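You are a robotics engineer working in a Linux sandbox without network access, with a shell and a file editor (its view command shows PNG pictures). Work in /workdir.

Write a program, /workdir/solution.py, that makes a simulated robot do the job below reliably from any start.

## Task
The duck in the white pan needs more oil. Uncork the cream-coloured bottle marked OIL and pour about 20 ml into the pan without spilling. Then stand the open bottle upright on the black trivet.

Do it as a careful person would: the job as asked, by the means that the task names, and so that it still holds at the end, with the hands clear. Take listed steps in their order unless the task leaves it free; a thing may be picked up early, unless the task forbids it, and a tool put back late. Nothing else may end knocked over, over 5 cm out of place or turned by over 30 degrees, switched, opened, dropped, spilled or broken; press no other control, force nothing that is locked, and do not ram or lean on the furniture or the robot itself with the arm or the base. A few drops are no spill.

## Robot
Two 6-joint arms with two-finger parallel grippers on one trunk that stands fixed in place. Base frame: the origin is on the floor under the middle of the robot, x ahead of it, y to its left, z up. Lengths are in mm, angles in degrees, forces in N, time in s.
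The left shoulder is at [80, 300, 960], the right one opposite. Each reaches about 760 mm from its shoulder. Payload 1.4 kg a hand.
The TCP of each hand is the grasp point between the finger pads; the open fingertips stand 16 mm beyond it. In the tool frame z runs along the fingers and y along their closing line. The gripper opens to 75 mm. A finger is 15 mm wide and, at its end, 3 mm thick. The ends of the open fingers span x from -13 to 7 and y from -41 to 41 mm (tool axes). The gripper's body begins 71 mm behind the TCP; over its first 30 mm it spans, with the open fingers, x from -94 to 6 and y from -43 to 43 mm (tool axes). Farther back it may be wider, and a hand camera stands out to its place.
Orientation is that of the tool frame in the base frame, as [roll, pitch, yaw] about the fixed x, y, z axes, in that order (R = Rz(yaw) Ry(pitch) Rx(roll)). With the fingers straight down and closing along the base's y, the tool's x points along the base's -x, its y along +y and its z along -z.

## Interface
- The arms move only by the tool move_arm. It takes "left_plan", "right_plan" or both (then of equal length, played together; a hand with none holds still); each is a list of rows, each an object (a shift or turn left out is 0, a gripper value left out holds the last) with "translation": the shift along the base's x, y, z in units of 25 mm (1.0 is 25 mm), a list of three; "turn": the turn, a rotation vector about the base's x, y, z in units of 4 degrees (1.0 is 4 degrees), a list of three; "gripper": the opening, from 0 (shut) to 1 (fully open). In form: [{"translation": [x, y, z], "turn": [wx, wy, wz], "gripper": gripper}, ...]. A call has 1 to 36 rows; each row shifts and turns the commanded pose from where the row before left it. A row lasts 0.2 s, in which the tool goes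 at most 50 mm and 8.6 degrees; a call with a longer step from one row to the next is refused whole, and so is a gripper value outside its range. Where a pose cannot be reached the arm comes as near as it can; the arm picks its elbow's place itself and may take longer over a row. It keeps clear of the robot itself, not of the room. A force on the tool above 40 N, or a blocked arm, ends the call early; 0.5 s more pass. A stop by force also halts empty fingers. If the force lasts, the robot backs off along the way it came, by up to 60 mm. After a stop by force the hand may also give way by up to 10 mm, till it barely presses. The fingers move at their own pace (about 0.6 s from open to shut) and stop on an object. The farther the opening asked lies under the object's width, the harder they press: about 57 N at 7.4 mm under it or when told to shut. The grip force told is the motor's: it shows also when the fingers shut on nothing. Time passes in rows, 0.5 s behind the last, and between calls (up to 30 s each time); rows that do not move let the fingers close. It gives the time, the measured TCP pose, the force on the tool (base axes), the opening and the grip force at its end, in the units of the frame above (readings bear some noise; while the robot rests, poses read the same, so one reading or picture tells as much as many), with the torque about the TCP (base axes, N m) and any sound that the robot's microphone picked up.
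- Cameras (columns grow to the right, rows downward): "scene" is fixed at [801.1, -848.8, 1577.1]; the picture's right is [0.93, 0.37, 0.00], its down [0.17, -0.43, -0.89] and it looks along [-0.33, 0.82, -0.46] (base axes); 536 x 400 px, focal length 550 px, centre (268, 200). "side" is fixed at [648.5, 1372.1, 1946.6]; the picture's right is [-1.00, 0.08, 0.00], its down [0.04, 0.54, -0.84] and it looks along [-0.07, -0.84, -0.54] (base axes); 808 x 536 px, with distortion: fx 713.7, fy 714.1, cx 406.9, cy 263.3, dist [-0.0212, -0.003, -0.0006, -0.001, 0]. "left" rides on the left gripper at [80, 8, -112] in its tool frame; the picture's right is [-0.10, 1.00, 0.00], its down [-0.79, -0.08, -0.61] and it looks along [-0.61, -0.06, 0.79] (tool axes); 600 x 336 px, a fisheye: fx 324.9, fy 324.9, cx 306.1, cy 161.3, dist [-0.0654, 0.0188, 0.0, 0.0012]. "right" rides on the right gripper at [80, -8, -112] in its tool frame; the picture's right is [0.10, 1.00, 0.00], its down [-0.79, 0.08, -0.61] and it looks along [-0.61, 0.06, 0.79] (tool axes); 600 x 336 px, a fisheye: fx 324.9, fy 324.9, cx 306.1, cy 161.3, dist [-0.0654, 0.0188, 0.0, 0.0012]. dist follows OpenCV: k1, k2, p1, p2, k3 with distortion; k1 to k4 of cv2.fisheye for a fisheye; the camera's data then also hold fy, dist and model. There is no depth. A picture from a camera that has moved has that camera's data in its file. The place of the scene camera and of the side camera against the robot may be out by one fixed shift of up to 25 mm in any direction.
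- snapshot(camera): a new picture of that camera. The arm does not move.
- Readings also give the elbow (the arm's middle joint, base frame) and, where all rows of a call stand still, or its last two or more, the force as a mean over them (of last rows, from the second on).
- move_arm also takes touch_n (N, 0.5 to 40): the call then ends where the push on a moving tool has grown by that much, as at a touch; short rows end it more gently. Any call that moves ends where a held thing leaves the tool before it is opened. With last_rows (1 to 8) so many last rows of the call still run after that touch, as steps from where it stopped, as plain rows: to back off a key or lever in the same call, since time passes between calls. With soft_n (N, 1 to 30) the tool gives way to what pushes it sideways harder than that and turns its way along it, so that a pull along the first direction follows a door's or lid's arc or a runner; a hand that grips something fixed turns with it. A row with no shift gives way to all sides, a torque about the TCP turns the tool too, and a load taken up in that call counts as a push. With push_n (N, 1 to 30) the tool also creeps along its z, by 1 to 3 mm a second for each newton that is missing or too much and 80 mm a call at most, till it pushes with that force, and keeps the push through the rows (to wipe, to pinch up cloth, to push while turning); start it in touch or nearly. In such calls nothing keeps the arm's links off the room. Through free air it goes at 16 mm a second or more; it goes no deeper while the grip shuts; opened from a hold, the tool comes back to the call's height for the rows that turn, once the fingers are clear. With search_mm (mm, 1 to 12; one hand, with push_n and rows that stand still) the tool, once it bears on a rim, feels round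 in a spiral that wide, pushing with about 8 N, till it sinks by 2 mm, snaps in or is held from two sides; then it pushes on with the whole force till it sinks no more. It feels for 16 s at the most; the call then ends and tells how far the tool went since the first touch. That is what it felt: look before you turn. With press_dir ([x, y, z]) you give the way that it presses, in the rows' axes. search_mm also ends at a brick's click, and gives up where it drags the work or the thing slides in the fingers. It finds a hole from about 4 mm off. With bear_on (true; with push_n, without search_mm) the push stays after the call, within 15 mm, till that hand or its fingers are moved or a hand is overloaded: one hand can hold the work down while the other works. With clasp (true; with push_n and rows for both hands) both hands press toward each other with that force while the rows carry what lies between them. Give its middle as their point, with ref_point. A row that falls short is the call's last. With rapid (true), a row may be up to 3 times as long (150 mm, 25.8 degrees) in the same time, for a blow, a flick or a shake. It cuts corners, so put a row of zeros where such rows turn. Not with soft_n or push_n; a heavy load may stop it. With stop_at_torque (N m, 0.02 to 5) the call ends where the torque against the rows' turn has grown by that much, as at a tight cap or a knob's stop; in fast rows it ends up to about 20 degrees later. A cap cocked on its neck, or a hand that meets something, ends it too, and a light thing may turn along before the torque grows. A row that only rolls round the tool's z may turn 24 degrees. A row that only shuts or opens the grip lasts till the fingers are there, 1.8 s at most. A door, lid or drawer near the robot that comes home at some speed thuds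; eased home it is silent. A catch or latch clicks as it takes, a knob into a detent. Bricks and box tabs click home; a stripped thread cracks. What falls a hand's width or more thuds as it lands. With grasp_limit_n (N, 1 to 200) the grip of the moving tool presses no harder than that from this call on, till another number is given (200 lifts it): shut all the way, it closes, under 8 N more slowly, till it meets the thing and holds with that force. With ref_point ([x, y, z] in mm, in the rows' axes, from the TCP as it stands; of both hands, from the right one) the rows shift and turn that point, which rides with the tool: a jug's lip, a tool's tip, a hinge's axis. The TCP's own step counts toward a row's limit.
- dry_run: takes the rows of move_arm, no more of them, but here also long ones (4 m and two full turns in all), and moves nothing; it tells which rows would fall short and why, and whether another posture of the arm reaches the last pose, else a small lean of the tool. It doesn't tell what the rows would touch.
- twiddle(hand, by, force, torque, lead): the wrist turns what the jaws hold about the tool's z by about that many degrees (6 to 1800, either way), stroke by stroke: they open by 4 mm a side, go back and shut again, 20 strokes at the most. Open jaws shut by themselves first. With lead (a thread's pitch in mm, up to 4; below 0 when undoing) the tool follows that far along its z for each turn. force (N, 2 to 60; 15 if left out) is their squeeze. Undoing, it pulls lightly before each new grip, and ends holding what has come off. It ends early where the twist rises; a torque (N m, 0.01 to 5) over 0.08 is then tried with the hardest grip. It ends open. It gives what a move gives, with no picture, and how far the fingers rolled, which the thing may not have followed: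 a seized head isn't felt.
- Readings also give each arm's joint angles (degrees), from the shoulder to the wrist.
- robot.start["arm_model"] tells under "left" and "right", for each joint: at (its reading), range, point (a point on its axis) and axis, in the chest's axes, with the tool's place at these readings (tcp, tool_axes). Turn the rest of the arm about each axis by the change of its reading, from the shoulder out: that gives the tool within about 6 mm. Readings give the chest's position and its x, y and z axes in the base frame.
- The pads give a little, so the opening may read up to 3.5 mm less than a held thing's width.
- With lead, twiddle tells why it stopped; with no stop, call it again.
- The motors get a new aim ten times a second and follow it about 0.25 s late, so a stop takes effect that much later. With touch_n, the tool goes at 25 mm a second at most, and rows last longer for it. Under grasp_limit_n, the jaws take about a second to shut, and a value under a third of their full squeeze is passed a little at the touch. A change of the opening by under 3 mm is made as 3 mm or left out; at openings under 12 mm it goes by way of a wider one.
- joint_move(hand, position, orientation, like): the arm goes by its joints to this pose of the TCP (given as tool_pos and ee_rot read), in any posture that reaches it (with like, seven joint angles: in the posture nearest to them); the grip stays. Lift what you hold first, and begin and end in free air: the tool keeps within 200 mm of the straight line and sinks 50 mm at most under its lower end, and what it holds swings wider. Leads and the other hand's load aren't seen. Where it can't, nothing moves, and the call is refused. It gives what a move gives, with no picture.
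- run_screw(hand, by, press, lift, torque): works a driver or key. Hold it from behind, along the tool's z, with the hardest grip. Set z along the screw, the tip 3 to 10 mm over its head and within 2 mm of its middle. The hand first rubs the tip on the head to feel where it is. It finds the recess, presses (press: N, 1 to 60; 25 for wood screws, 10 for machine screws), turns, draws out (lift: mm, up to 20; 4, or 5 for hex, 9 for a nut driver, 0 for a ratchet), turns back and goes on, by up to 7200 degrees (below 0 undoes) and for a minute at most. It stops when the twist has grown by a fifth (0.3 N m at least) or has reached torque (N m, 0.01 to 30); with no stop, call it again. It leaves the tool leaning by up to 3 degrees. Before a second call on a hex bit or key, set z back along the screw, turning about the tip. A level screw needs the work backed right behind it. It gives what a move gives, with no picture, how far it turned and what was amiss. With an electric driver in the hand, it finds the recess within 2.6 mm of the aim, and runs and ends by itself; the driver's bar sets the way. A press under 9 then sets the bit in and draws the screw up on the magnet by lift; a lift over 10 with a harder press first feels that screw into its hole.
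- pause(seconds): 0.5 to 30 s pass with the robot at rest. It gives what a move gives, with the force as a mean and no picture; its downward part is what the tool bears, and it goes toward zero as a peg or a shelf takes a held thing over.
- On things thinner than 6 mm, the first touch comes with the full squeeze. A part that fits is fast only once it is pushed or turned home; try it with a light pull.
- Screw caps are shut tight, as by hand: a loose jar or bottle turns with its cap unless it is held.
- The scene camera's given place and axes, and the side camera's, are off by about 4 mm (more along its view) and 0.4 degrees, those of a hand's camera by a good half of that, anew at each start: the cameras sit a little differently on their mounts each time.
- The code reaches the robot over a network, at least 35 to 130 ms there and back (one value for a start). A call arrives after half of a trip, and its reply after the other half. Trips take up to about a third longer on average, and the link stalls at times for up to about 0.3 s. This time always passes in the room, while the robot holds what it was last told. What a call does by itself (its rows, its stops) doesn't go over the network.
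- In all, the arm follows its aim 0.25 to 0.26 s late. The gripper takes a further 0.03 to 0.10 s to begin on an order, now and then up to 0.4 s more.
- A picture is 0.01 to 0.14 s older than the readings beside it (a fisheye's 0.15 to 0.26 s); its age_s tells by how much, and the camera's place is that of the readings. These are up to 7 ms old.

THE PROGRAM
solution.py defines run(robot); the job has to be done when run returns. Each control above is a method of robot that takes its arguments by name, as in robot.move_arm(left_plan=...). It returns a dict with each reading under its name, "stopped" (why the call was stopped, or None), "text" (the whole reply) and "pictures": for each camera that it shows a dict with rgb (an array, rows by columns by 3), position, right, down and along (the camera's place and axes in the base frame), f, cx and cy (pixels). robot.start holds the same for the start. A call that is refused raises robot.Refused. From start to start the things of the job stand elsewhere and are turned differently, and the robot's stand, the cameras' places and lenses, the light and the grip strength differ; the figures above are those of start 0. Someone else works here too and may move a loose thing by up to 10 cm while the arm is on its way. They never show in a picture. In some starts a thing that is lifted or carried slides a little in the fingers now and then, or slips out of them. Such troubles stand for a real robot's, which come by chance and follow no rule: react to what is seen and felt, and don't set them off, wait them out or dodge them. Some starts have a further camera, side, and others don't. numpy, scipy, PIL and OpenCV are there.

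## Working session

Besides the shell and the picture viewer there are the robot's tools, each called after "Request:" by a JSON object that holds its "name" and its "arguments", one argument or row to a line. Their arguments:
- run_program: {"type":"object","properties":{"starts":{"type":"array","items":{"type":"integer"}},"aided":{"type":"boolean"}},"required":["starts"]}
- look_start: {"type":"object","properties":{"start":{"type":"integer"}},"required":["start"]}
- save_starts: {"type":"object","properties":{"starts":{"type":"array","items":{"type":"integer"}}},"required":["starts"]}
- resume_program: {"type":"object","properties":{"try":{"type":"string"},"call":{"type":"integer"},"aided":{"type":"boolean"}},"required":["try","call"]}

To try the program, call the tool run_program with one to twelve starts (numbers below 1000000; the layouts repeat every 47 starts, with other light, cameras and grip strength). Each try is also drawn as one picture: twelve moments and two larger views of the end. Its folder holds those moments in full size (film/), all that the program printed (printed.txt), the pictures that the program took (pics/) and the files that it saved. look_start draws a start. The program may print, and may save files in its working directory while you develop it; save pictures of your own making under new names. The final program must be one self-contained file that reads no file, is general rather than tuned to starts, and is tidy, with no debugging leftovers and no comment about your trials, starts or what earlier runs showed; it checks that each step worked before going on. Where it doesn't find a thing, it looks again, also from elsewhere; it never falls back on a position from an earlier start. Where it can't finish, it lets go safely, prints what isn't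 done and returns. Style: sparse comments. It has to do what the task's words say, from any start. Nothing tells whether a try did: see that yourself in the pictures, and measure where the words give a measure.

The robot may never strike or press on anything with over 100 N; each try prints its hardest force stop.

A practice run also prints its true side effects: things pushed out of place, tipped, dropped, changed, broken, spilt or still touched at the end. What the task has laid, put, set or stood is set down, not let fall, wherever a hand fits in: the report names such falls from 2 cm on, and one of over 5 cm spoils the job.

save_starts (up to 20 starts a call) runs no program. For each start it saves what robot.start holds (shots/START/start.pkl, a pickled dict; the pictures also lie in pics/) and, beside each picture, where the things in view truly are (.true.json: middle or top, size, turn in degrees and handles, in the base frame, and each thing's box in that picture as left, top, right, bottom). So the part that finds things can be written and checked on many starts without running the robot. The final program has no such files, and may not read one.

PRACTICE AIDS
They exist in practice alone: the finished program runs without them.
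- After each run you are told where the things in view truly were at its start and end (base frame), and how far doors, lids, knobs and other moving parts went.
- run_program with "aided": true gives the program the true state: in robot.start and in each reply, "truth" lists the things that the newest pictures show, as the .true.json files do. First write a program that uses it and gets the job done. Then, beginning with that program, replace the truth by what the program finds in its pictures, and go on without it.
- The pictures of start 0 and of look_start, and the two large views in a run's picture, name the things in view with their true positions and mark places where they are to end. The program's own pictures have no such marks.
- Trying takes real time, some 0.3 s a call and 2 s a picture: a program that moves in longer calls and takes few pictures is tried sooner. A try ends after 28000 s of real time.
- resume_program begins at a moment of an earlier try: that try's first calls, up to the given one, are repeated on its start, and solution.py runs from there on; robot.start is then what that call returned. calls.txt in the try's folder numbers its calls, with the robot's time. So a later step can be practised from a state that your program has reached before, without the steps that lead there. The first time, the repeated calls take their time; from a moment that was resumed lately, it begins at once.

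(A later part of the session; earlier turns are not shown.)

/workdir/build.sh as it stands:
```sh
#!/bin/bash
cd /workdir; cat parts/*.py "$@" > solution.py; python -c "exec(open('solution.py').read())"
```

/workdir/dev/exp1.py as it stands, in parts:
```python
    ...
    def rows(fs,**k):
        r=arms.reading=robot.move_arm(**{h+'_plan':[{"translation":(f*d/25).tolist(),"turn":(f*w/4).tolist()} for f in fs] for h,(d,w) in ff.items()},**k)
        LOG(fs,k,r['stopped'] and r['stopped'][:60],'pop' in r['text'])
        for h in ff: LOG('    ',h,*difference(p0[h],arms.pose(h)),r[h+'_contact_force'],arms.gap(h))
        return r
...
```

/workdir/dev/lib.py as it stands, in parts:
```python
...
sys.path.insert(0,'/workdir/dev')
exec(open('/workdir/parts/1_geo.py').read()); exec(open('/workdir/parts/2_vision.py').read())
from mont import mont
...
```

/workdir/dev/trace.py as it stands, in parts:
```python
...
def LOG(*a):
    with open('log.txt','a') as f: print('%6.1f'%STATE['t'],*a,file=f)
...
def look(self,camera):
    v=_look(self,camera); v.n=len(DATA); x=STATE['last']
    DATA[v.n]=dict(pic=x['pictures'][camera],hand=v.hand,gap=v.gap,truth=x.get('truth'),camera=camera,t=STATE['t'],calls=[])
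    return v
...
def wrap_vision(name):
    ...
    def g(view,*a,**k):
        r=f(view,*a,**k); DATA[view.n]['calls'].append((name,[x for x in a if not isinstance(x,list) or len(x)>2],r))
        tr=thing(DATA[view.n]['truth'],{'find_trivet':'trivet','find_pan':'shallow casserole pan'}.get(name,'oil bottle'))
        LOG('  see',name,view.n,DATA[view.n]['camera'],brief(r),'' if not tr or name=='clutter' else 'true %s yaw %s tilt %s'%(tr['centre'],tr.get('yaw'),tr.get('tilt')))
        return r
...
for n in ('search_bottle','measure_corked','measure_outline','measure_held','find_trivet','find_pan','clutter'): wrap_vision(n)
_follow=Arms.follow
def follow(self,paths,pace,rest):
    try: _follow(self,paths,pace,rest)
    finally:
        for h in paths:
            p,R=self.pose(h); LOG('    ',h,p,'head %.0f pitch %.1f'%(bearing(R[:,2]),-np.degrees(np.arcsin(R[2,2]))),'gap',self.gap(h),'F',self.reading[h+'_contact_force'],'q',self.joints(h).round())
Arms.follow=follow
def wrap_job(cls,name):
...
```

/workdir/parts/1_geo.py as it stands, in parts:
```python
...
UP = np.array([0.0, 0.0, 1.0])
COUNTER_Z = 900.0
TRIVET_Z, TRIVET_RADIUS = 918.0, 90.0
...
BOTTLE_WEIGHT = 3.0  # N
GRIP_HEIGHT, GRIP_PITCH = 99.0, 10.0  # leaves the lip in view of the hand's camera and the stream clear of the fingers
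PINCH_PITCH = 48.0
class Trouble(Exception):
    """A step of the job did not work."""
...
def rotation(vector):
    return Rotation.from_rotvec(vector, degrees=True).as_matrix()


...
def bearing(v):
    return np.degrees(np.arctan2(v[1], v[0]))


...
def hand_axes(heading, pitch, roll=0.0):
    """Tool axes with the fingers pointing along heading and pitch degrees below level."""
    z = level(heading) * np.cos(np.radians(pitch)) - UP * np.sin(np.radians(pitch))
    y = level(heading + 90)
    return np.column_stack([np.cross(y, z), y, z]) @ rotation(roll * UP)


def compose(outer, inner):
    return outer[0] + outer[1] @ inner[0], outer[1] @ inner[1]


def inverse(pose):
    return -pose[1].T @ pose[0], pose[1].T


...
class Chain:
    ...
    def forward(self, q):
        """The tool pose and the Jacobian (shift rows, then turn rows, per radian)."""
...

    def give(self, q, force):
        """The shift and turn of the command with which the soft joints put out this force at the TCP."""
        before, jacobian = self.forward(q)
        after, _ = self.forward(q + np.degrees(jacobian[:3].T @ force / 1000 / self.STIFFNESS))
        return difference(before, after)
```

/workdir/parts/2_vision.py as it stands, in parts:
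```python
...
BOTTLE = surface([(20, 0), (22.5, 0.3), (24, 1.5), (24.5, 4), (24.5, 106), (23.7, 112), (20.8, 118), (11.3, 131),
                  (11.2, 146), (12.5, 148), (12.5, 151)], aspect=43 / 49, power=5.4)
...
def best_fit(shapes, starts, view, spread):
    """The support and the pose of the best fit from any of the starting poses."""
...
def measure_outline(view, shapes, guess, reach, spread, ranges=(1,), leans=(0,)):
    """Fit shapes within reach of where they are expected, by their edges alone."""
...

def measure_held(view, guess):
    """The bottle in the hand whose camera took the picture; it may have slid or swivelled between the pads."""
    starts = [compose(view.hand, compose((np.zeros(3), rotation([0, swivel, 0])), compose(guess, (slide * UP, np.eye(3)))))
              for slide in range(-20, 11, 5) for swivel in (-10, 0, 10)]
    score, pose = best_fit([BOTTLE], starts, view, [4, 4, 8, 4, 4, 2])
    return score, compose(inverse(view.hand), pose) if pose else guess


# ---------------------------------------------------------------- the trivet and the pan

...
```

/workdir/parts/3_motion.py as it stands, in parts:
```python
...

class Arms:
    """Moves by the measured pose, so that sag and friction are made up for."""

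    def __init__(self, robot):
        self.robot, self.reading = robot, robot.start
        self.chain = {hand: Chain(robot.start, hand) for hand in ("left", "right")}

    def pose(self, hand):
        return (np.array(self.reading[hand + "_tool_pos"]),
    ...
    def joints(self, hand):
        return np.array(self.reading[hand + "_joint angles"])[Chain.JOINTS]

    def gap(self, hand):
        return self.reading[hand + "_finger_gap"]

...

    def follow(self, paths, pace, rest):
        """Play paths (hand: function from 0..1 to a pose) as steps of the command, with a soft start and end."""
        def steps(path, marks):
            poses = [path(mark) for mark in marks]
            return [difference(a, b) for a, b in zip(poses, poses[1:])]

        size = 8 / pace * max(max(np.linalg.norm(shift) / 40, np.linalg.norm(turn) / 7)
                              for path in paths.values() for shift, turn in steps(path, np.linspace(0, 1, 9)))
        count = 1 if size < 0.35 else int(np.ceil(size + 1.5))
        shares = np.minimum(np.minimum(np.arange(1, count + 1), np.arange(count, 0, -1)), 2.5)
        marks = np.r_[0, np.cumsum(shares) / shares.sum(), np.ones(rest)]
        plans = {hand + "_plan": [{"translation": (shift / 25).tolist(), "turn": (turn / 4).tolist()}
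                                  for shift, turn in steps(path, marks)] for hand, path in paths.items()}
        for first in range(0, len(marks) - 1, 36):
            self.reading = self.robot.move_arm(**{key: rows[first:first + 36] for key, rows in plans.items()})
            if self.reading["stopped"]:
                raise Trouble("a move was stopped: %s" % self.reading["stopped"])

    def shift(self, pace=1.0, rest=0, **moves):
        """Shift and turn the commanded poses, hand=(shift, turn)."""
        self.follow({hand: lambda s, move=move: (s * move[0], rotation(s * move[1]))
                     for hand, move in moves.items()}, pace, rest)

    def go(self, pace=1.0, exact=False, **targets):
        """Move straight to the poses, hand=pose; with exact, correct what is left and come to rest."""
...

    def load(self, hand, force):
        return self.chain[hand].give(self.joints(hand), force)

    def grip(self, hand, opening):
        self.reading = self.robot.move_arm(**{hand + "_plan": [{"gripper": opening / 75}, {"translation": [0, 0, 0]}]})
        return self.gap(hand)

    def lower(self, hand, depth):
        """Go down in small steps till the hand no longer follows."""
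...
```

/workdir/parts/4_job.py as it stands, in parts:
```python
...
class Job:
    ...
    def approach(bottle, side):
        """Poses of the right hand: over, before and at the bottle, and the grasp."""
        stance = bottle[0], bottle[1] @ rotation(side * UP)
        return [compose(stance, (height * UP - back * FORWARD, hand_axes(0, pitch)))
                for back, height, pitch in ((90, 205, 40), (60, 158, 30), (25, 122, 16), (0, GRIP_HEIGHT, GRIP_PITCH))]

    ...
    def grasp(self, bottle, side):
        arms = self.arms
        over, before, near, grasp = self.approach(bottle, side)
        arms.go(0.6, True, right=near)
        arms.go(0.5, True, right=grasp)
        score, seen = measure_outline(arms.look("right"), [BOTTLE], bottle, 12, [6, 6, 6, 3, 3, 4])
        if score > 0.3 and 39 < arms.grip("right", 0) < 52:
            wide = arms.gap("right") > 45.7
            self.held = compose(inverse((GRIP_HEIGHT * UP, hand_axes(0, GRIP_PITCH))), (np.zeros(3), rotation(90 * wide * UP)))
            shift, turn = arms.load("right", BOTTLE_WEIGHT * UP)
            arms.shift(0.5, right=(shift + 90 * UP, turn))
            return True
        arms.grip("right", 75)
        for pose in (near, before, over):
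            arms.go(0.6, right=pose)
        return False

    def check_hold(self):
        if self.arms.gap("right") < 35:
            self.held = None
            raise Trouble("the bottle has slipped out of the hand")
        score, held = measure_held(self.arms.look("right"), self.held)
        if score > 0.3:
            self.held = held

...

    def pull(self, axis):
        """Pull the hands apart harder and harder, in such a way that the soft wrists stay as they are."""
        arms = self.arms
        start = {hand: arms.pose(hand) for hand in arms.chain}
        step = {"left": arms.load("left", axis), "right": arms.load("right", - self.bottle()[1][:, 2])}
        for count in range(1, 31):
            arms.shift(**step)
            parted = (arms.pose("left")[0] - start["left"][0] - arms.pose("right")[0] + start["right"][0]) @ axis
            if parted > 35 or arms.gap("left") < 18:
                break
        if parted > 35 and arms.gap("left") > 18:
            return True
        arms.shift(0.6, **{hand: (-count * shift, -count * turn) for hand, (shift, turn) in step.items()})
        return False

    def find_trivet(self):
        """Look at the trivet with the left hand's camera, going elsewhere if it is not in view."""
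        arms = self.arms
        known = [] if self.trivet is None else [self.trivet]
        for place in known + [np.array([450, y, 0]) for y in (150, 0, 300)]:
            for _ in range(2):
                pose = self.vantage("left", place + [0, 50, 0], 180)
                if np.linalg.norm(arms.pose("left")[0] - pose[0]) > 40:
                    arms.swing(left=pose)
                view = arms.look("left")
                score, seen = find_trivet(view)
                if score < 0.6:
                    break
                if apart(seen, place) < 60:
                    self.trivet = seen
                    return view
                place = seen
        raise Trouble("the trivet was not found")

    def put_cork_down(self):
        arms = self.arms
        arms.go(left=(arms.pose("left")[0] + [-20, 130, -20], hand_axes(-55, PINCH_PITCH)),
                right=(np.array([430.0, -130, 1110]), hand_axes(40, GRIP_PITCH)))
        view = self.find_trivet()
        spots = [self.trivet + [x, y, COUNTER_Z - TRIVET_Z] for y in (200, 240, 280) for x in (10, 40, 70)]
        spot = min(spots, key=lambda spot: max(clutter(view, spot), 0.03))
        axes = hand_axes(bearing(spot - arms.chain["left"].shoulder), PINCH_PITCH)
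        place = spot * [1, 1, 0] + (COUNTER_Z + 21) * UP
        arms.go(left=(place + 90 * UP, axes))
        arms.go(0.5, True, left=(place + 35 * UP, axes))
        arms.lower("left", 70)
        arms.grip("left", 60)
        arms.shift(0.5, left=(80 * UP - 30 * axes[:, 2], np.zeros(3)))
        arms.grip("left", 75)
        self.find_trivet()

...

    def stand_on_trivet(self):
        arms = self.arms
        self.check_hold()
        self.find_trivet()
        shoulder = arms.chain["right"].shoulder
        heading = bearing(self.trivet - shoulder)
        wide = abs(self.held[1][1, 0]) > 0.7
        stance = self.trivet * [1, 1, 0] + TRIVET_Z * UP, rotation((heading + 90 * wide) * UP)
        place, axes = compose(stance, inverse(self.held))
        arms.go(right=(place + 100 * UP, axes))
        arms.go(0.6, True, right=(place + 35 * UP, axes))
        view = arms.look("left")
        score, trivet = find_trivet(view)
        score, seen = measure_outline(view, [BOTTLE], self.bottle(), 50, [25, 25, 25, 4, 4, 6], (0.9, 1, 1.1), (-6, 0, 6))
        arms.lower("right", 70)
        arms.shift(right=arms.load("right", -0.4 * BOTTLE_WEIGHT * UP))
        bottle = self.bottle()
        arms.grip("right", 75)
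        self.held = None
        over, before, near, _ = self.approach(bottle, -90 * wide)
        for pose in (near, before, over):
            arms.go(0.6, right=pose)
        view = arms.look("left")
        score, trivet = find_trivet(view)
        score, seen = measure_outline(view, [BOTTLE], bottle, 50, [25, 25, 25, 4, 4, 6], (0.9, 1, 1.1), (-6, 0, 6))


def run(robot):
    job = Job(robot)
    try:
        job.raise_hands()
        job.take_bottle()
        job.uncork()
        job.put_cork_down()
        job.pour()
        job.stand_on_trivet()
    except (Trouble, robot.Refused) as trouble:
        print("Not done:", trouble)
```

```bash
cd /workdir && python - <<'EOF'
import re
p='parts/1_geo.py'; s=open(p).read()
old=s[s.index('    def give(self, q, force):'):]
new='''    def strain(self, q, force):
        """As a function of n, the command with which the soft joints put out n times this force at the TCP."""
        give = np.degrees(self.forward(q)[1][:3].T @ force / 1000 / self.STIFFNESS)
        return lambda n: self.forward(q + n * give)[0]


'''
s=s.replace(old,new); open(p,'w').write(s)

p='parts/3_motion.py'; s=open(p).read()
old=s[s.index('    def follow(self, paths, pace, rest):'):s.index('    def shift(self')]
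new='''    def play(self, paths, marks):
        """Step the command along paths (hand: function from a mark to a pose), a row from mark to mark."""
        plans = {hand + "_plan": [{"translation": (shift / 25).tolist(), "turn": (turn / 4).tolist()}
                                  for shift, turn in steps_of(path, marks)] for hand, path in paths.items()}
        for first in range(0, len(marks) - 1, 36):
            self.reading = self.robot.move_arm(**{key: rows[first:first + 36] for key, rows in plans.items()})
            if self.reading["stopped"]:
                raise Trouble("a move was stopped: %s" % self.reading["stopped"])

    def follow(self, paths, pace, rest):
        """Play paths from 0 to 1 with a soft start and end."""
        size = 8 / pace * max(max(np.linalg.norm(shift) / 40, np.linalg.norm(turn) / 7)
                              for path in paths.values() for shift, turn in steps_of(path, np.linspace(0, 1, 9)))
        count = 1 if size < 0.35 else int(np.ceil(size + 1.5))
        shares = np.minimum(np.minimum(np.arange(1, count + 1), np.arange(count, 0, -1)), 2.5)
        self.play(paths, np.r_[0, np.cumsum(shares) / shares.sum(), np.ones(rest)])

'''
s=s.replace(old,new)
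s=s.replace('''class Arms:''','''def steps_of(path, marks):
    poses = [path(mark) for mark in marks]
    return list(map(difference, poses, poses[1:]))


class Arms:''')
s=s.replace('''    def load(self, hand, force):
        return self.chain[hand].give(self.joints(hand), force)
''','''    def strain(self, hand, force):
        return self.chain[hand].strain(self.joints(hand), force)
''')
open(p,'w').write(s)

p='parts/2_vision.py'; s=open(p).read()
old=s[s.index('def measure_held'):s.index('# ---------------------------------------------------------------- the trivet and the pan')]
new='''def measure_held(view, guess):
    """The bottle in the hand whose camera took the picture; it may have slid or swivelled between the pads."""
    starts = [compose(view.hand, compose((depth * UP, rotation([0, swivel, 0])), compose(guess, (slide * UP, np.eye(3)))))
              for slide in (-18, -12, -6, 0, 6) for depth in (-7, 0, 7) for swivel in (-9, 0, 9)]
    score, pose = best_fit([BOTTLE], starts, view, [4, 4, 8, 4, 4, 2])
    return score, compose(inverse(view.hand), pose) if pose else guess


'''
s=s.replace(old,new); open(p,'w').write(s)

p='parts/4_job.py'; s=open(p).read()
s=s.replace('''            shift, turn = arms.load("right", BOTTLE_WEIGHT * UP)
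            arms.shift(0.5, right=(shift + 90 * UP, turn))
''','''            self.sag = arms.pose("right")[0][2] - GRIP_HEIGHT - COUNTER_Z
            arms.play({"right": arms.strain("right", UP)}, [0, BOTTLE_WEIGHT])
            arms.shift(0.5, right=(90 * UP, np.zeros(3)))
''')
old=s[s.index('    def pull(self, axis):'):s.index('    def find_trivet(self):')]
new='''    def pull(self, axis):
        """Tug the hands apart, harder each time, in such a way that the soft wrists stay as they are."""
        arms, slack = self.arms, 4
        start = arms.pose("left")[0] - arms.pose("right")[0]
        strains = {"left": arms.strain("left", axis), "right": arms.strain("right", -self.bottle()[1][:, 2])}
        paths = {hand: lambda n, strain=strain: (strain(n)[0] + n * UP, strain(n)[1]) for hand, strain in strains.items()}
        arms.play(paths, [0, slack / 2, slack])
        for force in range(10, 37, 2):
            rise = np.linspace(slack, force, max(5, force // 4))
            arms.play(paths, np.r_[rise, force, rise[::-1]])
            if arms.gap("left") < 18:
                break
            if (arms.pose("left")[0] - arms.pose("right")[0] - start) @ axis > 30:
                return True
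        arms.play(paths, [slack, slack / 2, 0])
        return False

'''
s=s.replace(old,new)
s=s.replace('''        arms.go(left=(arms.pose("left")[0] + [-20, 130, -20], hand_axes(-55, PINCH_PITCH)),
                right=(np.array([430.0, -130, 1110]), hand_axes(40, GRIP_PITCH)))
''','''        arms.go(0.7, right=(np.array([430.0, -150, 1085]), hand_axes(40, GRIP_PITCH)))
''')
s=s.replace('''        place = spot * [1, 1, 0] + (COUNTER_Z + 21) * UP
        arms.go(left=(place + 90 * UP, axes))
        arms.go(0.5, True, left=(place + 35 * UP, axes))
        arms.lower("left", 70)
''','''        place = spot * [1, 1, 0] + (max(COUNTER_Z, spot[2]) + 21) * UP
        arms.go(left=(place + 90 * UP, axes))
        arms.go(0.5, True, left=(place + 40 * UP, axes))
        arms.lower("left", 110)
''')
old=s[s.index('    def stand_on_trivet(self):'):s.index('def run(robot):')]
new='''    def miss(self, bottle):
        """The level way from the bottle's foot to the trivet's middle as the left camera sees both, and the bottle."""
        view = self.arms.look("left")
        found, trivet = find_trivet(view)
        score, seen = measure_outline(view, [BOTTLE], bottle, 50, [25, 25, 25, 4, 4, 6], (0.9, 1, 1.1), (-6, 0, 6))
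        if found < 0.5:
            return None, None
        return (trivet - (seen if score > 0.3 else bottle)[0]) * [1, 1, 0], seen if score > 0.3 else None

    def stand_on_trivet(self):
        arms = self.arms
        self.check_hold()
        heading = bearing(self.trivet - arms.chain["right"].shoulder)
        wide = abs(self.held[1][1, 0]) > 0.7
        stance = self.trivet * [1, 1, 0] + (TRIVET_Z + self.sag) * UP, rotation((heading + 90 * wide) * UP)
        place, axes = compose(stance, inverse(self.held))
        arms.go(right=(place + 100 * UP, axes))
        for _ in range(3):
            arms.go(0.6, True, right=(place + 25 * UP, axes))
            miss, _ = self.miss(self.bottle())
            if miss is None or np.linalg.norm(miss) < 25:
                break
            place = place + miss
        arms.lower("right", 70)
        arms.play({"right": arms.strain("right", -UP)}, [0, 0.4 * BOTTLE_WEIGHT])
        bottle = self.bottle()
        arms.grip("right", 75)
        self.held = None
        over, before, near, _ = self.approach(bottle, -90 * wide)
        for pose in (near, before, over):
            arms.go(0.6, right=pose)
        self.miss(bottle)


'''
s=s.replace(old,new); open(p,'w').write(s)

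p='dev/trace.py'; s=open(p).read()
s=s.replace('''_follow=Arms.follow
def follow(self,paths,pace,rest):
    try: _follow(self,paths,pace,rest)''','''_play=Arms.play
def play(self,paths,marks):
    try: _play(self,paths,marks)''').replace("Arms.follow=follow","Arms.play=play")
s=s.replace("LOG('    ',h,p,","LOG('    ',h,'%d/%.0f'%(len(marks)-1,max(marks)),p,")
s=s.replace("'true %s yaw %s tilt %s'%(tr['centre'],tr.get('yaw'),tr.get('tilt'))","'true %s'%{k:x for k,x in tr.items() if k not in ('name','size','box')}")
open(p,'w').write(s)
EOF
./build.sh dev/trace.py; cat shots/0/pics/*side*.true.json | head -40
```

```text
{"time_s": 0.0, "things": [{"name": "oil bottle", "centre": [420.0, -154.0, 976.0], "size": [49.0, 43.0, 152.0], "yaw": 37.0, "tilt": 0, "foot_top_z": [900.0, 1052.0], "box": [433, 234, 457, 291]}, {"name": "shallow casserole pan", "centre": [770.0, -60.0, 934.0], "size": [374.0, 305.0, 58.0], "yaw": -90.0, "tilt": 0, "foot_top_z": [905.0, 963.0], "handles": [[778.0, -240.0, 958.0], [761.0, 120.0, 958.0]], "box": [242, 253, 369, 345]}, {"name": "trivet", "top": [430.0, 206.0, 918.0], "size": [122.0, 122.0], "yaw": -119.0}, {"name": "trivet", "centre": [430.0, 206.0, 909.0], "size": [180.0, 180.0, 18.0], "yaw": -119.0, "tilt": 0, "foot_top_z": [900.0, 918.0], "box": [419, 347, 502, 407]}, {"name": "cork stopper", "centre": [420.0, -154.0, 1055.0], "size": [27.0, 27.0, 27.0], "yaw": 37.0, "tilt": 0, "foot_top_z": [1042.0, 1069.0], "box": [441, 228, 452, 238]}, {"name": "hob power key", "centre": [624.0, 60.0, 905.0], "handles": [[624.0, 60.0, 907.0]], "moves": "slides", "axis": [0.0, 0.0, -1.0], "now": -0.0, "shut_open": [0.0, 2.0], "box": [365, 337, 373, 342]}, {"name": "top drawer unit drawer", "centre": [640.0, 400.0, 777.0], "handles": [[322.0, 400.0, 797.0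]], "moves": "slides", "axis": [-1.0, 0.0, 0.0], "now": 0.0, "shut_open": [0.0, 635.0]}, {"name": "slotted turner", "centre": [758.0, 267.0, 916.0], "size": [336.0, 62.0, 32.0], "yaw": -2.0, "tilt": 0, "foot_top_z": [900.0, 932.0], "box": [222, 390, 389, 413]}, {"name": "steel mixing bowl", "centre": [715.0, 450.0, 950.0], "size": [210.0, 207.0, 100.0], "yaw": -90.0, "tilt": 0, "foot_top_z": [900.0, 1000.0], "box": [265, 396, 383, 496]}, {"name": "minus key", "centre": [624.0, 15.0, 905.0], "handles": [[624.0, 15.0, 907.0]], "moves": "slides", "axis": [0.0, 0.0, -1.0], "now": -0.0, "shut_open": [0.0, 2.0], "box": [365, 325, 372, 330]}]}
```

Request:
{"name": "run_program", "arguments": {
  "starts": [0,1,3,4,5,6],
  "aided": true
}}

```text
start 0: the program ran to its end; ended at 100 s after 78 calls; force stops 0; side effects: none; picture: runs/021_start0/film.png
truly, at the start (base frame, mm): oil bottle middle [420.0, -154.0, 976.0], turned 37.0 degrees; shallow casserole pan middle [770.0, -60.0, 934.0], turned -90.0 degrees; trivet top [430.0, 206.0, 918.0], turned -119.0 degrees; trivet middle [430.0, 206.0, 909.0], turned -119.0 degrees; cork stopper middle [420.0, -154.0, 1055.0], turned 37.0 degrees; hob power key middle [624.0, 60.0, 905.0], slid to -0.0 (shut 0.0, open 2.0); top drawer unit drawer middle [640.0, 400.0, 777.0], slid to 0.0 (shut 0.0, open 635.0); slotted turner middle [758.0, 267.0, 916.0], turned -2.0 degrees; steel mixing bowl middle [715.0, 450.0, 950.0], turned -90.0 degrees; minus key middle [624.0, 15.0, 905.0], slid to -0.0 (shut 0.0, open 2.0)
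truly, at the end (base frame, mm): oil bottle middle [432.0, 197.0, 994.0], turned 51.0 degrees; shallow casserole pan middle [770.0, -60.0, 934.0], turned -90.0 degrees; trivet top [430.0, 206.0, 918.0], turned -119.0 degrees; trivet middle [430.0, 206.0, 909.0], turned -119.0 degrees; cork stopper middle [466.0, 379.0, 912.0], turned -115.0 degrees; hob power key middle [624.0, 60.0, 905.0], slid to -0.0 (shut 0.0, open 2.0); minus key middle [624.0, 15.0, 905.0], slid to -0.0 (shut 0.0, open 2.0); plus key middle [624.0, -25.0, 905.0], slid to -0.0 (shut 0.0, open 2.0); duck piece middle [668.0, 4.0, 924.0], turned -90.0 degrees; duck piece middle [698.0, 43.0, 924.0], turned -90.0 degrees; left zone key middle [624.0, -90.0, 905.0], slid to -0.0 (shut 0.0, open 2.0); duck piece middle [691.0, 6.0, 920.0], turned -90.0 degrees; duck piece middle [706.0, 16.0, 920.0], turned -90.0 degrees; duck piece middle [685.0, -57.0, 919.0], turned -90.0 degrees; duck piece middle [665.0, -86.0, 921.0], turned -90.0 degrees; duck piece middle [729.0, 52.0, 925.0], turned -90.0 degrees
truly, parts that move: hob power key slides from 0 (shut) to 2 (open) mm: -0 at the start, -0 to -0 on the way, -0 at the end; top drawer unit drawer slides from 0 (shut) to 635 (open) mm: 0 at the start, 0 to 0 on the way, 0 at the end; minus key slides from 0 (shut) to 2 (open) mm: -0 at the start, -0 to -0 on the way, -0 at the end; right zone key slides from 0 (shut) to 2 (open) mm: -0 at the start, -0 to -0 on the way, -0 at the end; middle zone key slides from 0 (shut) to 2 (open) mm: -0 at the start, -0 to -0 on the way, -0 at the end; left zone key slides from 0 (shut) to 2 (open) mm: -0 at the start, -0 to -0 on the way, -0 at the end; plus key slides from 0 (shut) to 2 (open) mm: -0 at the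 start, -0 to -0 on the way, -0 at the end

start 1: the program ran to its end; ended at 86 s after 69 calls; force stops 0; side effects: none; picture: runs/021_start1/film.png
truly, at the start (base frame, mm): oil bottle middle [414.0, -125.0, 976.0], turned -96.0 degrees; shallow casserole pan middle [770.0, -110.0, 934.0], turned -90.0 degrees; trivet top [418.0, 130.0, 918.0], turned 164.0 degrees; trivet middle [418.0, 130.0, 909.0], turned 164.0 degrees; cork stopper middle [414.0, -125.0, 1055.0], turned -96.0 degrees; top drawer unit drawer middle [640.0, 350.0, 777.0], slid to 0.0 (shut 0.0, open 635.0); steel mixing bowl middle [715.0, 400.0, 950.0], turned -90.0 degrees; slotted turner middle [758.0, 217.0, 916.0], turned -2.0 degrees; hob power key middle [624.0, 10.0, 905.0], slid to -0.0 (shut 0.0, open 2.0)
truly, at the end (base frame, mm): oil bottle middle [409.0, 138.0, 994.0], turned -39.0 degrees; shallow casserole pan middle [770.0, -110.0, 934.0], turned -90.0 degrees; trivet top [418.0, 130.0, 918.0], turned 164.0 degrees; trivet middle [418.0, 130.0, 909.0], turned 164.0 degrees; cork stopper middle [415.0, 335.0, 913.0], turned 73.0 degrees; hob power key middle [624.0, 10.0, 905.0], slid to -0.0 (shut 0.0, open 2.0); minus key middle [624.0, -35.0, 905.0], slid to -0.0 (shut 0.0, open 2.0); plus key middle [624.0, -75.0, 905.0], slid to -0.0 (shut 0.0, open 2.0); duck piece middle [668.0, -46.0, 924.0], turned -90.0 degrees; left zone key middle [624.0, -140.0, 905.0], slid to -0.0 (shut 0.0, open 2.0); duck piece middle [698.0, -7.0, 924.0], turned -90.0 degrees; duck piece middle [691.0, -44.0, 920.0], turned -90.0 degrees; duck piece middle [706.0, -34.0, 920.0], turned -90.0 degrees; duck piece middle [685.0, -107.0, 919.0], turned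 -90.0 degrees; duck piece middle [665.0, -136.0, 921.0], turned -90.0 degrees; duck piece middle [729.0, 2.0, 925.0], turned -90.0 degrees
truly, parts that move: top drawer unit drawer slides from 0 (shut) to 635 (open) mm: 0 at the start, 0 to 0 on the way, 0 at the end; hob power key slides from 0 (shut) to 2 (open) mm: -0 at the start, -0 to -0 on the way, -0 at the end; middle zone key slides from 0 (shut) to 2 (open) mm: -0 at the start, -0 to -0 on the way, -0 at the end; left zone key slides from 0 (shut) to 2 (open) mm: -0 at the start, -0 to -0 on the way, -0 at the end; right zone key slides from 0 (shut) to 2 (open) mm: -0 at the start, -0 to -0 on the way, -0 at the end; plus key slides from 0 (shut) to 2 (open) mm: -0 at the start, -0 to -0 on the way, -0 at the end; minus key slides from 0 (shut) to 2 (open) mm: -0 at the start, -0 to -0 on the way, -0 at the end

start 3: the program ran to its end; ended at 104 s after 74 calls; force stops 0; side effects: none; picture: runs/021_start3/film.png
truly, at the start (base frame, mm): oil bottle middle [480.0, -133.0, 976.0], turned 20.0 degrees; shallow casserole pan middle [770.0, -60.0, 934.0], turned -90.0 degrees; trivet top [421.0, 147.0, 918.0], turned -53.0 degrees; trivet middle [421.0, 147.0, 909.0], turned -53.0 degrees; cork stopper middle [480.0, -133.0, 1055.0], turned 20.0 degrees; top drawer unit drawer middle [640.0, 400.0, 777.0], slid to 0.0 (shut 0.0, open 635.0); slotted turner middle [758.0, 267.0, 916.0], turned -2.0 degrees; steel mixing bowl middle [715.0, 450.0, 950.0], turned -90.0 degrees
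truly, at the end (base frame, mm): oil bottle middle [408.0, 141.0, 994.0], turned 52.0 degrees; shallow casserole pan middle [770.0, -60.0, 934.0], turned -90.0 degrees; trivet top [421.0, 147.0, 918.0], turned -53.0 degrees; trivet middle [421.0, 147.0, 909.0], turned -53.0 degrees; cork stopper middle [437.0, 341.0, 912.0], turned 113.0 degrees; hob power key middle [624.0, 60.0, 905.0], slid to -0.0 (shut 0.0, open 2.0); minus key middle [624.0, 15.0, 905.0], slid to -0.0 (shut 0.0, open 2.0); plus key middle [624.0, -25.0, 905.0], slid to -0.0 (shut 0.0, open 2.0); duck piece middle [668.0, 4.0, 924.0], turned -90.0 degrees; left zone key middle [624.0, -90.0, 905.0], slid to -0.0 (shut 0.0, open 2.0); duck piece middle [691.0, 6.0, 920.0], turned -90.0 degrees; duck piece middle [698.0, 43.0, 924.0], turned -90.0 degrees; duck piece middle [665.0, -86.0, 921.0], turned -90.0 degrees; duck piece middle [685.0, -57.0, 919.0], turned -90.0 degrees; middle zone key middle [624.0, -145.0, 905.0], slid to -0.0 (shut 0.0, open 2.0); duck piece middle [706.0, 16.0, 920.0], turned -90.0 degrees
truly, parts that move: top drawer unit drawer slides from 0 (shut) to 635 (open) mm: 0 at the start, 0 to 0 on the way, 0 at the end; right zone key slides from 0 (shut) to 2 (open) mm: -0 at the start, -0 to -0 on the way, -0 at the end; middle zone key slides from 0 (shut) to 2 (open) mm: -0 at the start, -0 to -0 on the way, -0 at the end; left zone key slides from 0 (shut) to 2 (open) mm: -0 at the start, -0 to -0 on the way, -0 at the end; plus key slides from 0 (shut) to 2 (open) mm: -0 at the start, -0 to -0 on the way, -0 at the end; minus key slides from 0 (shut) to 2 (open) mm: -0 at the start, -0 to -0 on the way, -0 at the end; hob power key slides from 0 (shut) to 2 (open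) mm: -0 at the start, -0 to -0 on the way, -0 at the end

start 4: the program ran to its end; ended at 63 s after 42 calls; force stops 1, the hardest at 40 N; side effects: oil is still touched; oil/cap is still touched; picture: runs/021_start4/film.png
truly, at the start (base frame, mm): oil bottle middle [451.0, -75.0, 976.0], turned 77.0 degrees; shallow casserole pan middle [770.0, 40.0, 934.0], turned -90.0 degrees; trivet top [476.0, 121.0, 918.0], turned 66.0 degrees; trivet middle [476.0, 121.0, 909.0], turned 66.0 degrees; hob power key middle [624.0, 160.0, 905.0], slid to -0.0 (shut 0.0, open 2.0); minus key middle [624.0, 115.0, 905.0], slid to -0.0 (shut 0.0, open 2.0); cork stopper middle [451.0, -75.0, 1055.0], turned 77.0 degrees; plus key middle [624.0, 75.0, 905.0], slid to -0.0 (shut 0.0, open 2.0); duck piece middle [668.0, 104.0, 924.0], turned -90.0 degrees; duck piece middle [698.0, 143.0, 924.0], turned -90.0 degrees; slotted turner middle [758.0, 367.0, 916.0], turned -2.0 degrees; duck piece middle [691.0, 106.0, 920.0], turned -90.0 degrees
truly, at the end (base frame, mm): oil bottle middle [399.0, -38.0, 1118.0], turned 174.0 degrees; shallow casserole pan middle [770.0, 40.0, 934.0], turned -90.0 degrees; trivet top [476.0, 121.0, 918.0], turned 66.0 degrees; cork stopper middle [401.0, -14.0, 1193.0], turned 172.0 degrees; trivet middle [476.0, 121.0, 909.0], turned 66.0 degrees; middle zone key middle [624.0, -45.0, 905.0], slid to -0.0 (shut 0.0, open 2.0); left zone key middle [624.0, 10.0, 905.0], slid to -0.0 (shut 0.0, open 2.0); right zone key middle [624.0, -100.0, 905.0], slid to -0.0 (shut 0.0, open 2.0); plus key middle [624.0, 75.0, 905.0], slid to -0.0 (shut 0.0, open 2.0); duck piece middle [665.0, 14.0, 921.0], turned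 -90.0 degrees; minus key middle [624.0, 115.0, 905.0], slid to -0.0 (shut 0.0, open 2.0); duck piece middle [680.0, -40.0, 921.0], turned -90.0 degrees; duck piece middle [690.0, -4.0, 923.0], turned -90.0 degrees; duck piece middle [685.0, 43.0, 919.0], turned -90.0 degrees; duck piece middle [668.0, 104.0, 924.0], turned -90.0 degrees; duck piece middle [704.0, -58.0, 924.0], turned -90.0 degrees
truly, parts that move: hob power key slides from 0 (shut) to 2 (open) mm: -0 at the start, -0 to -0 on the way, -0 at the end; minus key slides from 0 (shut) to 2 (open) mm: -0 at the start, -0 to -0 on the way, -0 at the end; plus key slides from 0 (shut) to 2 (open) mm: -0 at the start, -0 to -0 on the way, -0 at the end; right zone key slides from 0 (shut) to 2 (open) mm: -0 at the start, -0 to -0 on the way, -0 at the end; middle zone key slides from 0 (shut) to 2 (open) mm: -0 at the start, -0 to -0 on the way, -0 at the end; left zone key slides from 0 (shut) to 2 (open) mm: -0 at the start, -0 to -0 on the way, -0 at the end
Not done: a move was stopped: stopped in row 6 (left hand): the force on the tool passed its limit at 40 N (the readings are from after the stop); the commanded pose is now the measured one

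start 5: the program ran to its end; ended at 110 s after 85 calls; force stops 0; side effects: none; picture: runs/021_start5/film.png
truly, at the start (base frame, mm): oil bottle middle [514.0, -132.0, 976.0], turned 63.0 degrees; shallow casserole pan middle [770.0, -60.0, 934.0], turned -90.0 degrees; trivet top [460.0, 27.0, 918.0], turned -108.0 degrees; trivet middle [460.0, 27.0, 909.0], turned -108.0 degrees; hob power key middle [624.0, 60.0, 905.0], slid to -0.0 (shut 0.0, open 2.0); cork stopper middle [514.0, -132.0, 1055.0], turned 63.0 degrees; top drawer unit drawer middle [640.0, 400.0, 777.0], slid to 0.0 (shut 0.0, open 635.0); slotted turner middle [758.0, 267.0, 916.0], turned -2.0 degrees; minus key middle [624.0, 15.0, 905.0], slid to -0.0 (shut 0.0, open 2.0); steel mixing bowl middle [715.0, 450.0, 950.0], turned -90.0 degrees
truly, at the end (base frame, mm): oil bottle middle [471.0, 37.0, 994.0], turned 129.0 degrees; shallow casserole pan middle [770.0, -60.0, 934.0], turned -90.0 degrees; trivet top [460.0, 27.0, 918.0], turned -108.0 degrees; trivet middle [460.0, 27.0, 909.0], turned -108.0 degrees; cork stopper middle [529.0, 246.0, 913.0], turned -118.0 degrees; plus key middle [624.0, -25.0, 905.0], slid to -0.0 (shut 0.0, open 2.0); minus key middle [624.0, 15.0, 905.0], slid to -0.0 (shut 0.0, open 2.0); left zone key middle [624.0, -90.0, 905.0], slid to -0.0 (shut 0.0, open 2.0); hob power key middle [624.0, 60.0, 905.0], slid to -0.0 (shut 0.0, open 2.0); duck piece middle [668.0, 4.0, 924.0], turned -90.0 degrees; middle zone key middle [624.0, -145.0, 905.0], slid to -0.0 (shut 0.0, open 2.0); duck piece middle [665.0, -86.0, 921.0], turned -90.0 degrees; duck piece middle [685.0, -57.0, 919.0], turned -90.0 degrees; duck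 piece middle [691.0, 6.0, 920.0], turned -90.0 degrees; right zone key middle [624.0, -200.0, 905.0], slid to -0.0 (shut 0.0, open 2.0); duck piece middle [698.0, 43.0, 924.0], turned -90.0 degrees
truly, parts that move: hob power key slides from 0 (shut) to 2 (open) mm: -0 at the start, -0 to -0 on the way, -0 at the end; top drawer unit drawer slides from 0 (shut) to 635 (open) mm: 0 at the start, 0 to 0 on the way, 0 at the end; minus key slides from 0 (shut) to 2 (open) mm: -0 at the start, -0 to -0 on the way, -0 at the end; right zone key slides from 0 (shut) to 2 (open) mm: -0 at the start, -0 to -0 on the way, -0 at the end; middle zone key slides from 0 (shut) to 2 (open) mm: -0 at the start, -0 to -0 on the way, -0 at the end; left zone key slides from 0 (shut) to 2 (open) mm: -0 at the start, -0 to -0 on the way, -0 at the end; plus key slides from 0 (shut) to 2 (open) mm: -0 at the start, -0 to -0 on the way, -0 at the end

start 6: the program ran to its end; ended at 88 s after 69 calls; force stops 0; side effects: none; picture: runs/021_start6/film.png
truly, at the start (base frame, mm): oil bottle middle [397.0, -158.0, 976.0], turned -64.0 degrees; shallow casserole pan middle [770.0, -60.0, 934.0], turned -90.0 degrees; trivet top [426.0, 28.0, 918.0], turned 129.0 degrees; trivet middle [426.0, 28.0, 909.0], turned 129.0 degrees; cork stopper middle [397.0, -158.0, 1055.0], turned -64.0 degrees; hob power key middle [624.0, 60.0, 905.0], slid to -0.0 (shut 0.0, open 2.0); top drawer unit drawer middle [640.0, 400.0, 777.0], slid to 0.0 (shut 0.0, open 635.0); slotted turner middle [758.0, 267.0, 916.0], turned -2.0 degrees; steel mixing bowl middle [715.0, 450.0, 950.0], turned -90.0 degrees; minus key middle [624.0, 15.0, 905.0], slid to -0.0 (shut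 0.0, open 2.0)
truly, at the end (base frame, mm): oil bottle middle [426.0, 32.0, 994.0], turned -48.0 degrees; shallow casserole pan middle [770.0, -60.0, 934.0], turned -90.0 degrees; trivet top [426.0, 28.0, 918.0], turned 129.0 degrees; trivet middle [426.0, 28.0, 909.0], turned 129.0 degrees; cork stopper middle [446.0, 233.0, 913.0], turned 55.0 degrees; plus key middle [624.0, -25.0, 905.0], slid to -0.0 (shut 0.0, open 2.0); minus key middle [624.0, 15.0, 905.0], slid to -0.0 (shut 0.0, open 2.0); left zone key middle [624.0, -90.0, 905.0], slid to -0.0 (shut 0.0, open 2.0); hob power key middle [624.0, 60.0, 905.0], slid to -0.0 (shut 0.0, open 2.0); middle zone key middle [624.0, -145.0, 905.0], slid to -0.0 (shut 0.0, open 2.0); duck piece middle [668.0, 4.0, 924.0], turned -90.0 degrees; duck piece middle [665.0, -86.0, 921.0], turned -90.0 degrees; right zone key middle [624.0, -200.0, 905.0], slid to -0.0 (shut 0.0, open 2.0); duck piece middle [685.0, -57.0, 919.0], turned -90.0 degrees; duck piece middle [691.0, 6.0, 920.0], turned -90.0 degrees; duck piece middle [680.0, -140.0, 921.0], turned -90.0 degrees
truly, parts that move: hob power key slides from 0 (shut) to 2 (open) mm: -0 at the start, -0 to -0 on the way, -0 at the end; top drawer unit drawer slides from 0 (shut) to 635 (open) mm: 0 at the start, 0 to 0 on the way, 0 at the end; minus key slides from 0 (shut) to 2 (open) mm: -0 at the start, -0 to -0 on the way, -0 at the end; right zone key slides from 0 (shut) to 2 (open) mm: -0 at the start, -0 to -0 on the way, -0 at the end; middle zone key slides from 0 (shut) to 2 (open) mm: -0 at the start, -0 to -0 on the way, -0 at the end; left zone key slides from 0 (shut) to 2 (open) mm: -0 at the start, -0 to -0 on the way, -0 at the end; plus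 key slides from 0 (shut) to 2 (open) mm: -0 at the start, -0 to -0 on the way, -0 at the end
```

```bash
cd /workdir; for s in 0 1 3 4 5 6; do echo == $s; sed -n '/> pull/,/< pull/p' runs/021_start$s/log.txt | tail -5 | cut -c1-200; done; echo; sed -n '/> pull/,$p' runs/021_start4/log.txt | cut -c1-200
```

```text
== 0
  52.6      right 10/16 [ 399.2  -21.3 1117. ] head 87 pitch 29.5 gap 42.4 F [0.8, 0.1, 0.3] q [ 25.  14.  72.  55.  40. -42.]
  55.2    ! None ['heard: pop']
  55.2      left 10/18 [ 378.6   18.4 1233.4] head -71 pitch 18.8 gap 24.8 F [2.0, 0.6, 2.8] q [ 28.   2.  69.  44.  50. -16.]
  55.2      right 10/18 [ 401.9  -27.7 1095.8] head 87 pitch 33.1 gap 42.4 F [-1.6, 0.1, -4.0] q [ 25.  15.  73.  57.  42. -42.]
  55.2 < pull True
== 1
  40.9      right 10/10 [ 397.8  -21.8 1123. ] head 87 pitch 29.1 gap 48.6 F [0.9, 0.1, -0.1] q [ 25.  13.  72.  54.  40. -41.]
  43.4    ! None ['heard: pop']
  43.4      left 10/12 [ 404.3   14.6 1205.4] head -76 pitch 22.2 gap 24.5 F [0.1, 0.9, 2.6] q [ 26.  11.  62.  50.  44. -17.]
  43.4      right 10/12 [ 398.6  -28.2 1103.7] head 87 pitch 32.5 gap 48.6 F [5.2, 0.6, 1.1] q [ 25.  14.  73.  56.  42. -42.]
  43.4 < pull True
== 3
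  55.0      right 10/16 [ 403.4  -29.7 1117. ] head 86 pitch 30.2 gap 42.4 F [4.6, -3.3, 2.1] q [ 24.  13.  72.  55.  40. -42.]
  57.6    ! None ['heard: pop']
  57.6      left 10/18 [ 403.   -30.1 1231.3] head -79 pitch 20.2 gap 24.6 F [6.8, -1.7, 9.3] q [ 31.  20.  45.  54.  46. -14.]
  57.6      right 10/18 [ 399.6  -33.5 1086. ] head 88 pitch 34.8 gap 42.4 F [-2.8, -1.9, -8.9] q [ 24.  15.  74.  58.  43. -42.]
  57.6 < pull True
== 4
  61.5      left 10/22 [ 405.2  -12.7 1177.4] head -78 pitch 26.5 gap 24.5 F [4.5, -2.1, 4.7] q [ 29.  16.  59.  52.  48. -16.]
  61.5      right 10/22 [ 399.3  -26.2 1117.1] head 86 pitch 30.0 gap 48.2 F [3.0, 0.8, 2.9] q [ 25.  13.  73.  55.  40. -43.]
  63.3    ! stopped in row 6 (left hand): the force on the tool passed its limit at 40 N (the readings are from after the stop); the commanded pose is now the measured one ['stopped in row 6 (left han
  63.3      left 12/24 [ 405.   -12.4 1204.3] head -78 pitch 26.1 gap 24.5 F [1.0, -1.2, 1.8] q [ 30.  21.  46.  60.  48. -17.]
  63.3      right 12/24 [ 401.8  -27.3 1144.3] head 84 pitch 29.0 gap 48.2 F [1.4, 1.8, 0.7] q [ 24.  13.  67.  58.  41. -42.]
== 5
  61.0      left 10/20 [ 406.4   14.9 1158.7] head -75 pitch 30.0 gap 25.2 F [5.4, -3.4, 4.1] q [ 27.  13.  65.  53.  50. -22.]
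  61.0      right 10/20 [ 396.9  -22.5 1118.2] head 87 pitch 29.2 gap 48.6 F [0.0, -1.0, 0.2] q [ 25.  13.  73.  55.  39. -42.]
  63.8      left 10/22 [ 413.    17.6 1183.4] head -72 pitch 25.9 gap 25.2 F [3.3, -1.2, 3.2] q [ 27.  11.  65.  49.  50. -22.]
  63.8      right 10/22 [ 397.5  -29.1 1102.7] head 87 pitch 32.2 gap 48.6 F [7.1, 0.9, 1.0] q [ 25.  14.  74.  56.  41. -42.]
  63.8 < pull True
== 6
  47.2      right 10/14 [ 400.3  -24.5 1115.3] head 87 pitch 30.3 gap 48.0 F [2.6, 0.3, 2.4] q [ 25.  14.  72.  56.  40. -43.]
  49.8    ! None ['heard: pop']
  49.8      left 10/16 [ 415.7  -12.7 1194.6] head -76 pitch 27.6 gap 24.8 F [7.3, -2.3, 6.7] q [ 30.  22.  45.  60.  50. -18.]
  49.8      right 10/16 [ 402.8  -28.  1094.7] head 87 pitch 33.4 gap 48.0 F [2.8, -0.4, -1.9] q [ 25.  16.  72.  57.  42. -42.]
  49.8 < pull True

  42.2 > pull [0.1 0.4 0.9]
  43.3      left 2/4 [ 404.1  -10.3 1180. ] head -78 pitch 26.5 gap 24.5 F [1.5, -1.1, -0.2] q [ 29.  16.  58.  53.  48. -16.]
  43.3      right 2/4 [ 399.6  -23.5 1119.9] head 87 pitch 29.3 gap 48.2 F [-5.2, -0.9, -4.9] q [ 25.  13.  72.  55.  40. -42.]
  46.0      left 10/10 [ 404.7  -11.6 1181. ] head -78 pitch 26.0 gap 24.7 F [-5.3, 1.9, -8.4] q [ 29.  16.  59.  52.  48. -16.]
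  46.0      right 10/10 [ 400.3  -25.1 1121.4] head 86 pitch 29.8 gap 48.2 F [-0.8, 0.0, -1.7] q [ 25.  13.  72.  55.  40. -42.]
  48.6      left 10/12 [ 405.   -11.7 1180. ] head -78 pitch 26.5 gap 24.7 F [5.6, -3.1, 4.9] q [ 29.  16.  58.  52.  48. -16.]
  48.6      right 10/12 [ 399.6  -24.4 1120. ] head 86 pitch 29.8 gap 48.2 F [5.4, 0.1, 2.9] q [ 25.  13.  72.  55.  40. -42.]
  51.2      left 10/14 [ 405.3  -11.8 1180.3] head -78 pitch 26.8 gap 24.7 F [3.7, -0.8, 1.7] q [ 29.  17.  57.  54.  48. -16.]
  51.2      right 10/14 [ 398.9  -25.2 1120.2] head 86 pitch 29.9 gap 48.2 F [-1.5, -2.0, -2.2] q [ 25.  13.  72.  55.  40. -42.]
  53.8      left 10/16 [ 406.2  -13.1 1178.7] head -78 pitch 26.4 gap 24.5 F [-4.4, 1.1, -7.5] q [ 30.  17.  58.  52.  48. -16.]
  53.8      right 10/16 [ 399.9  -27.  1118.8] head 86 pitch 30.2 gap 48.2 F [1.7, 0.3, 2.5] q [ 25.  13.  72.  56.  41. -42.]
  56.4      left 10/18 [ 407.2  -13.5 1175.5] head -78 pitch 26.9 gap 24.7 F [8.4, -3.4, 4.5] q [ 29.  17.  57.  53.  48. -16.]
  56.4      right 10/18 [ 399.8  -27.1 1115.5] head 86 pitch 30.4 gap 48.2 F [-1.5, -0.9, -0.4] q [ 24.  13.  73.  55.  40. -42.]
  59.0      left 10/20 [ 404.1  -11.  1176. ] head -78 pitch 27.0 gap 24.7 F [4.8, -3.1, 3.2] q [ 29.  16.  58.  53.  48. -16.]
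  59.0      right 10/20 [ 397.5  -25.  1115.8] head 87 pitch 29.9 gap 48.2 F [1.5, 0.3, 1.1] q [ 25.  13.  73.  55.  40. -42.]
  61.5      left 10/22 [ 405.2  -12.7 1177.4] head -78 pitch 26.5 gap 24.5 F [4.5, -2.1, 4.7] q [ 29.  16.  59.  52.  48. -16.]
  61.5      right 10/22 [ 399.3  -26.2 1117.1] head 86 pitch 30.0 gap 48.2 F [3.0, 0.8, 2.9] q [ 25.  13.  73.  55.  40. -43.]
  63.3    ! stopped in row 6 (left hand): the force on the tool passed its limit at 40 N (the readings are from after the stop); the commanded pose is now the measured one ['stopped in row 6 (left han
  63.3      left 12/24 [ 405.   -12.4 1204.3] head -78 pitch 26.1 gap 24.5 F [1.0, -1.2, 1.8] q [ 30.  21.  46.  60.  48. -17.]
  63.3      right 12/24 [ 401.8  -27.3 1144.3] head 84 pitch 29.0 gap 48.2 F [1.4, 1.8, 0.7] q [ 24.  13.  67.  58.  41. -42.]
```

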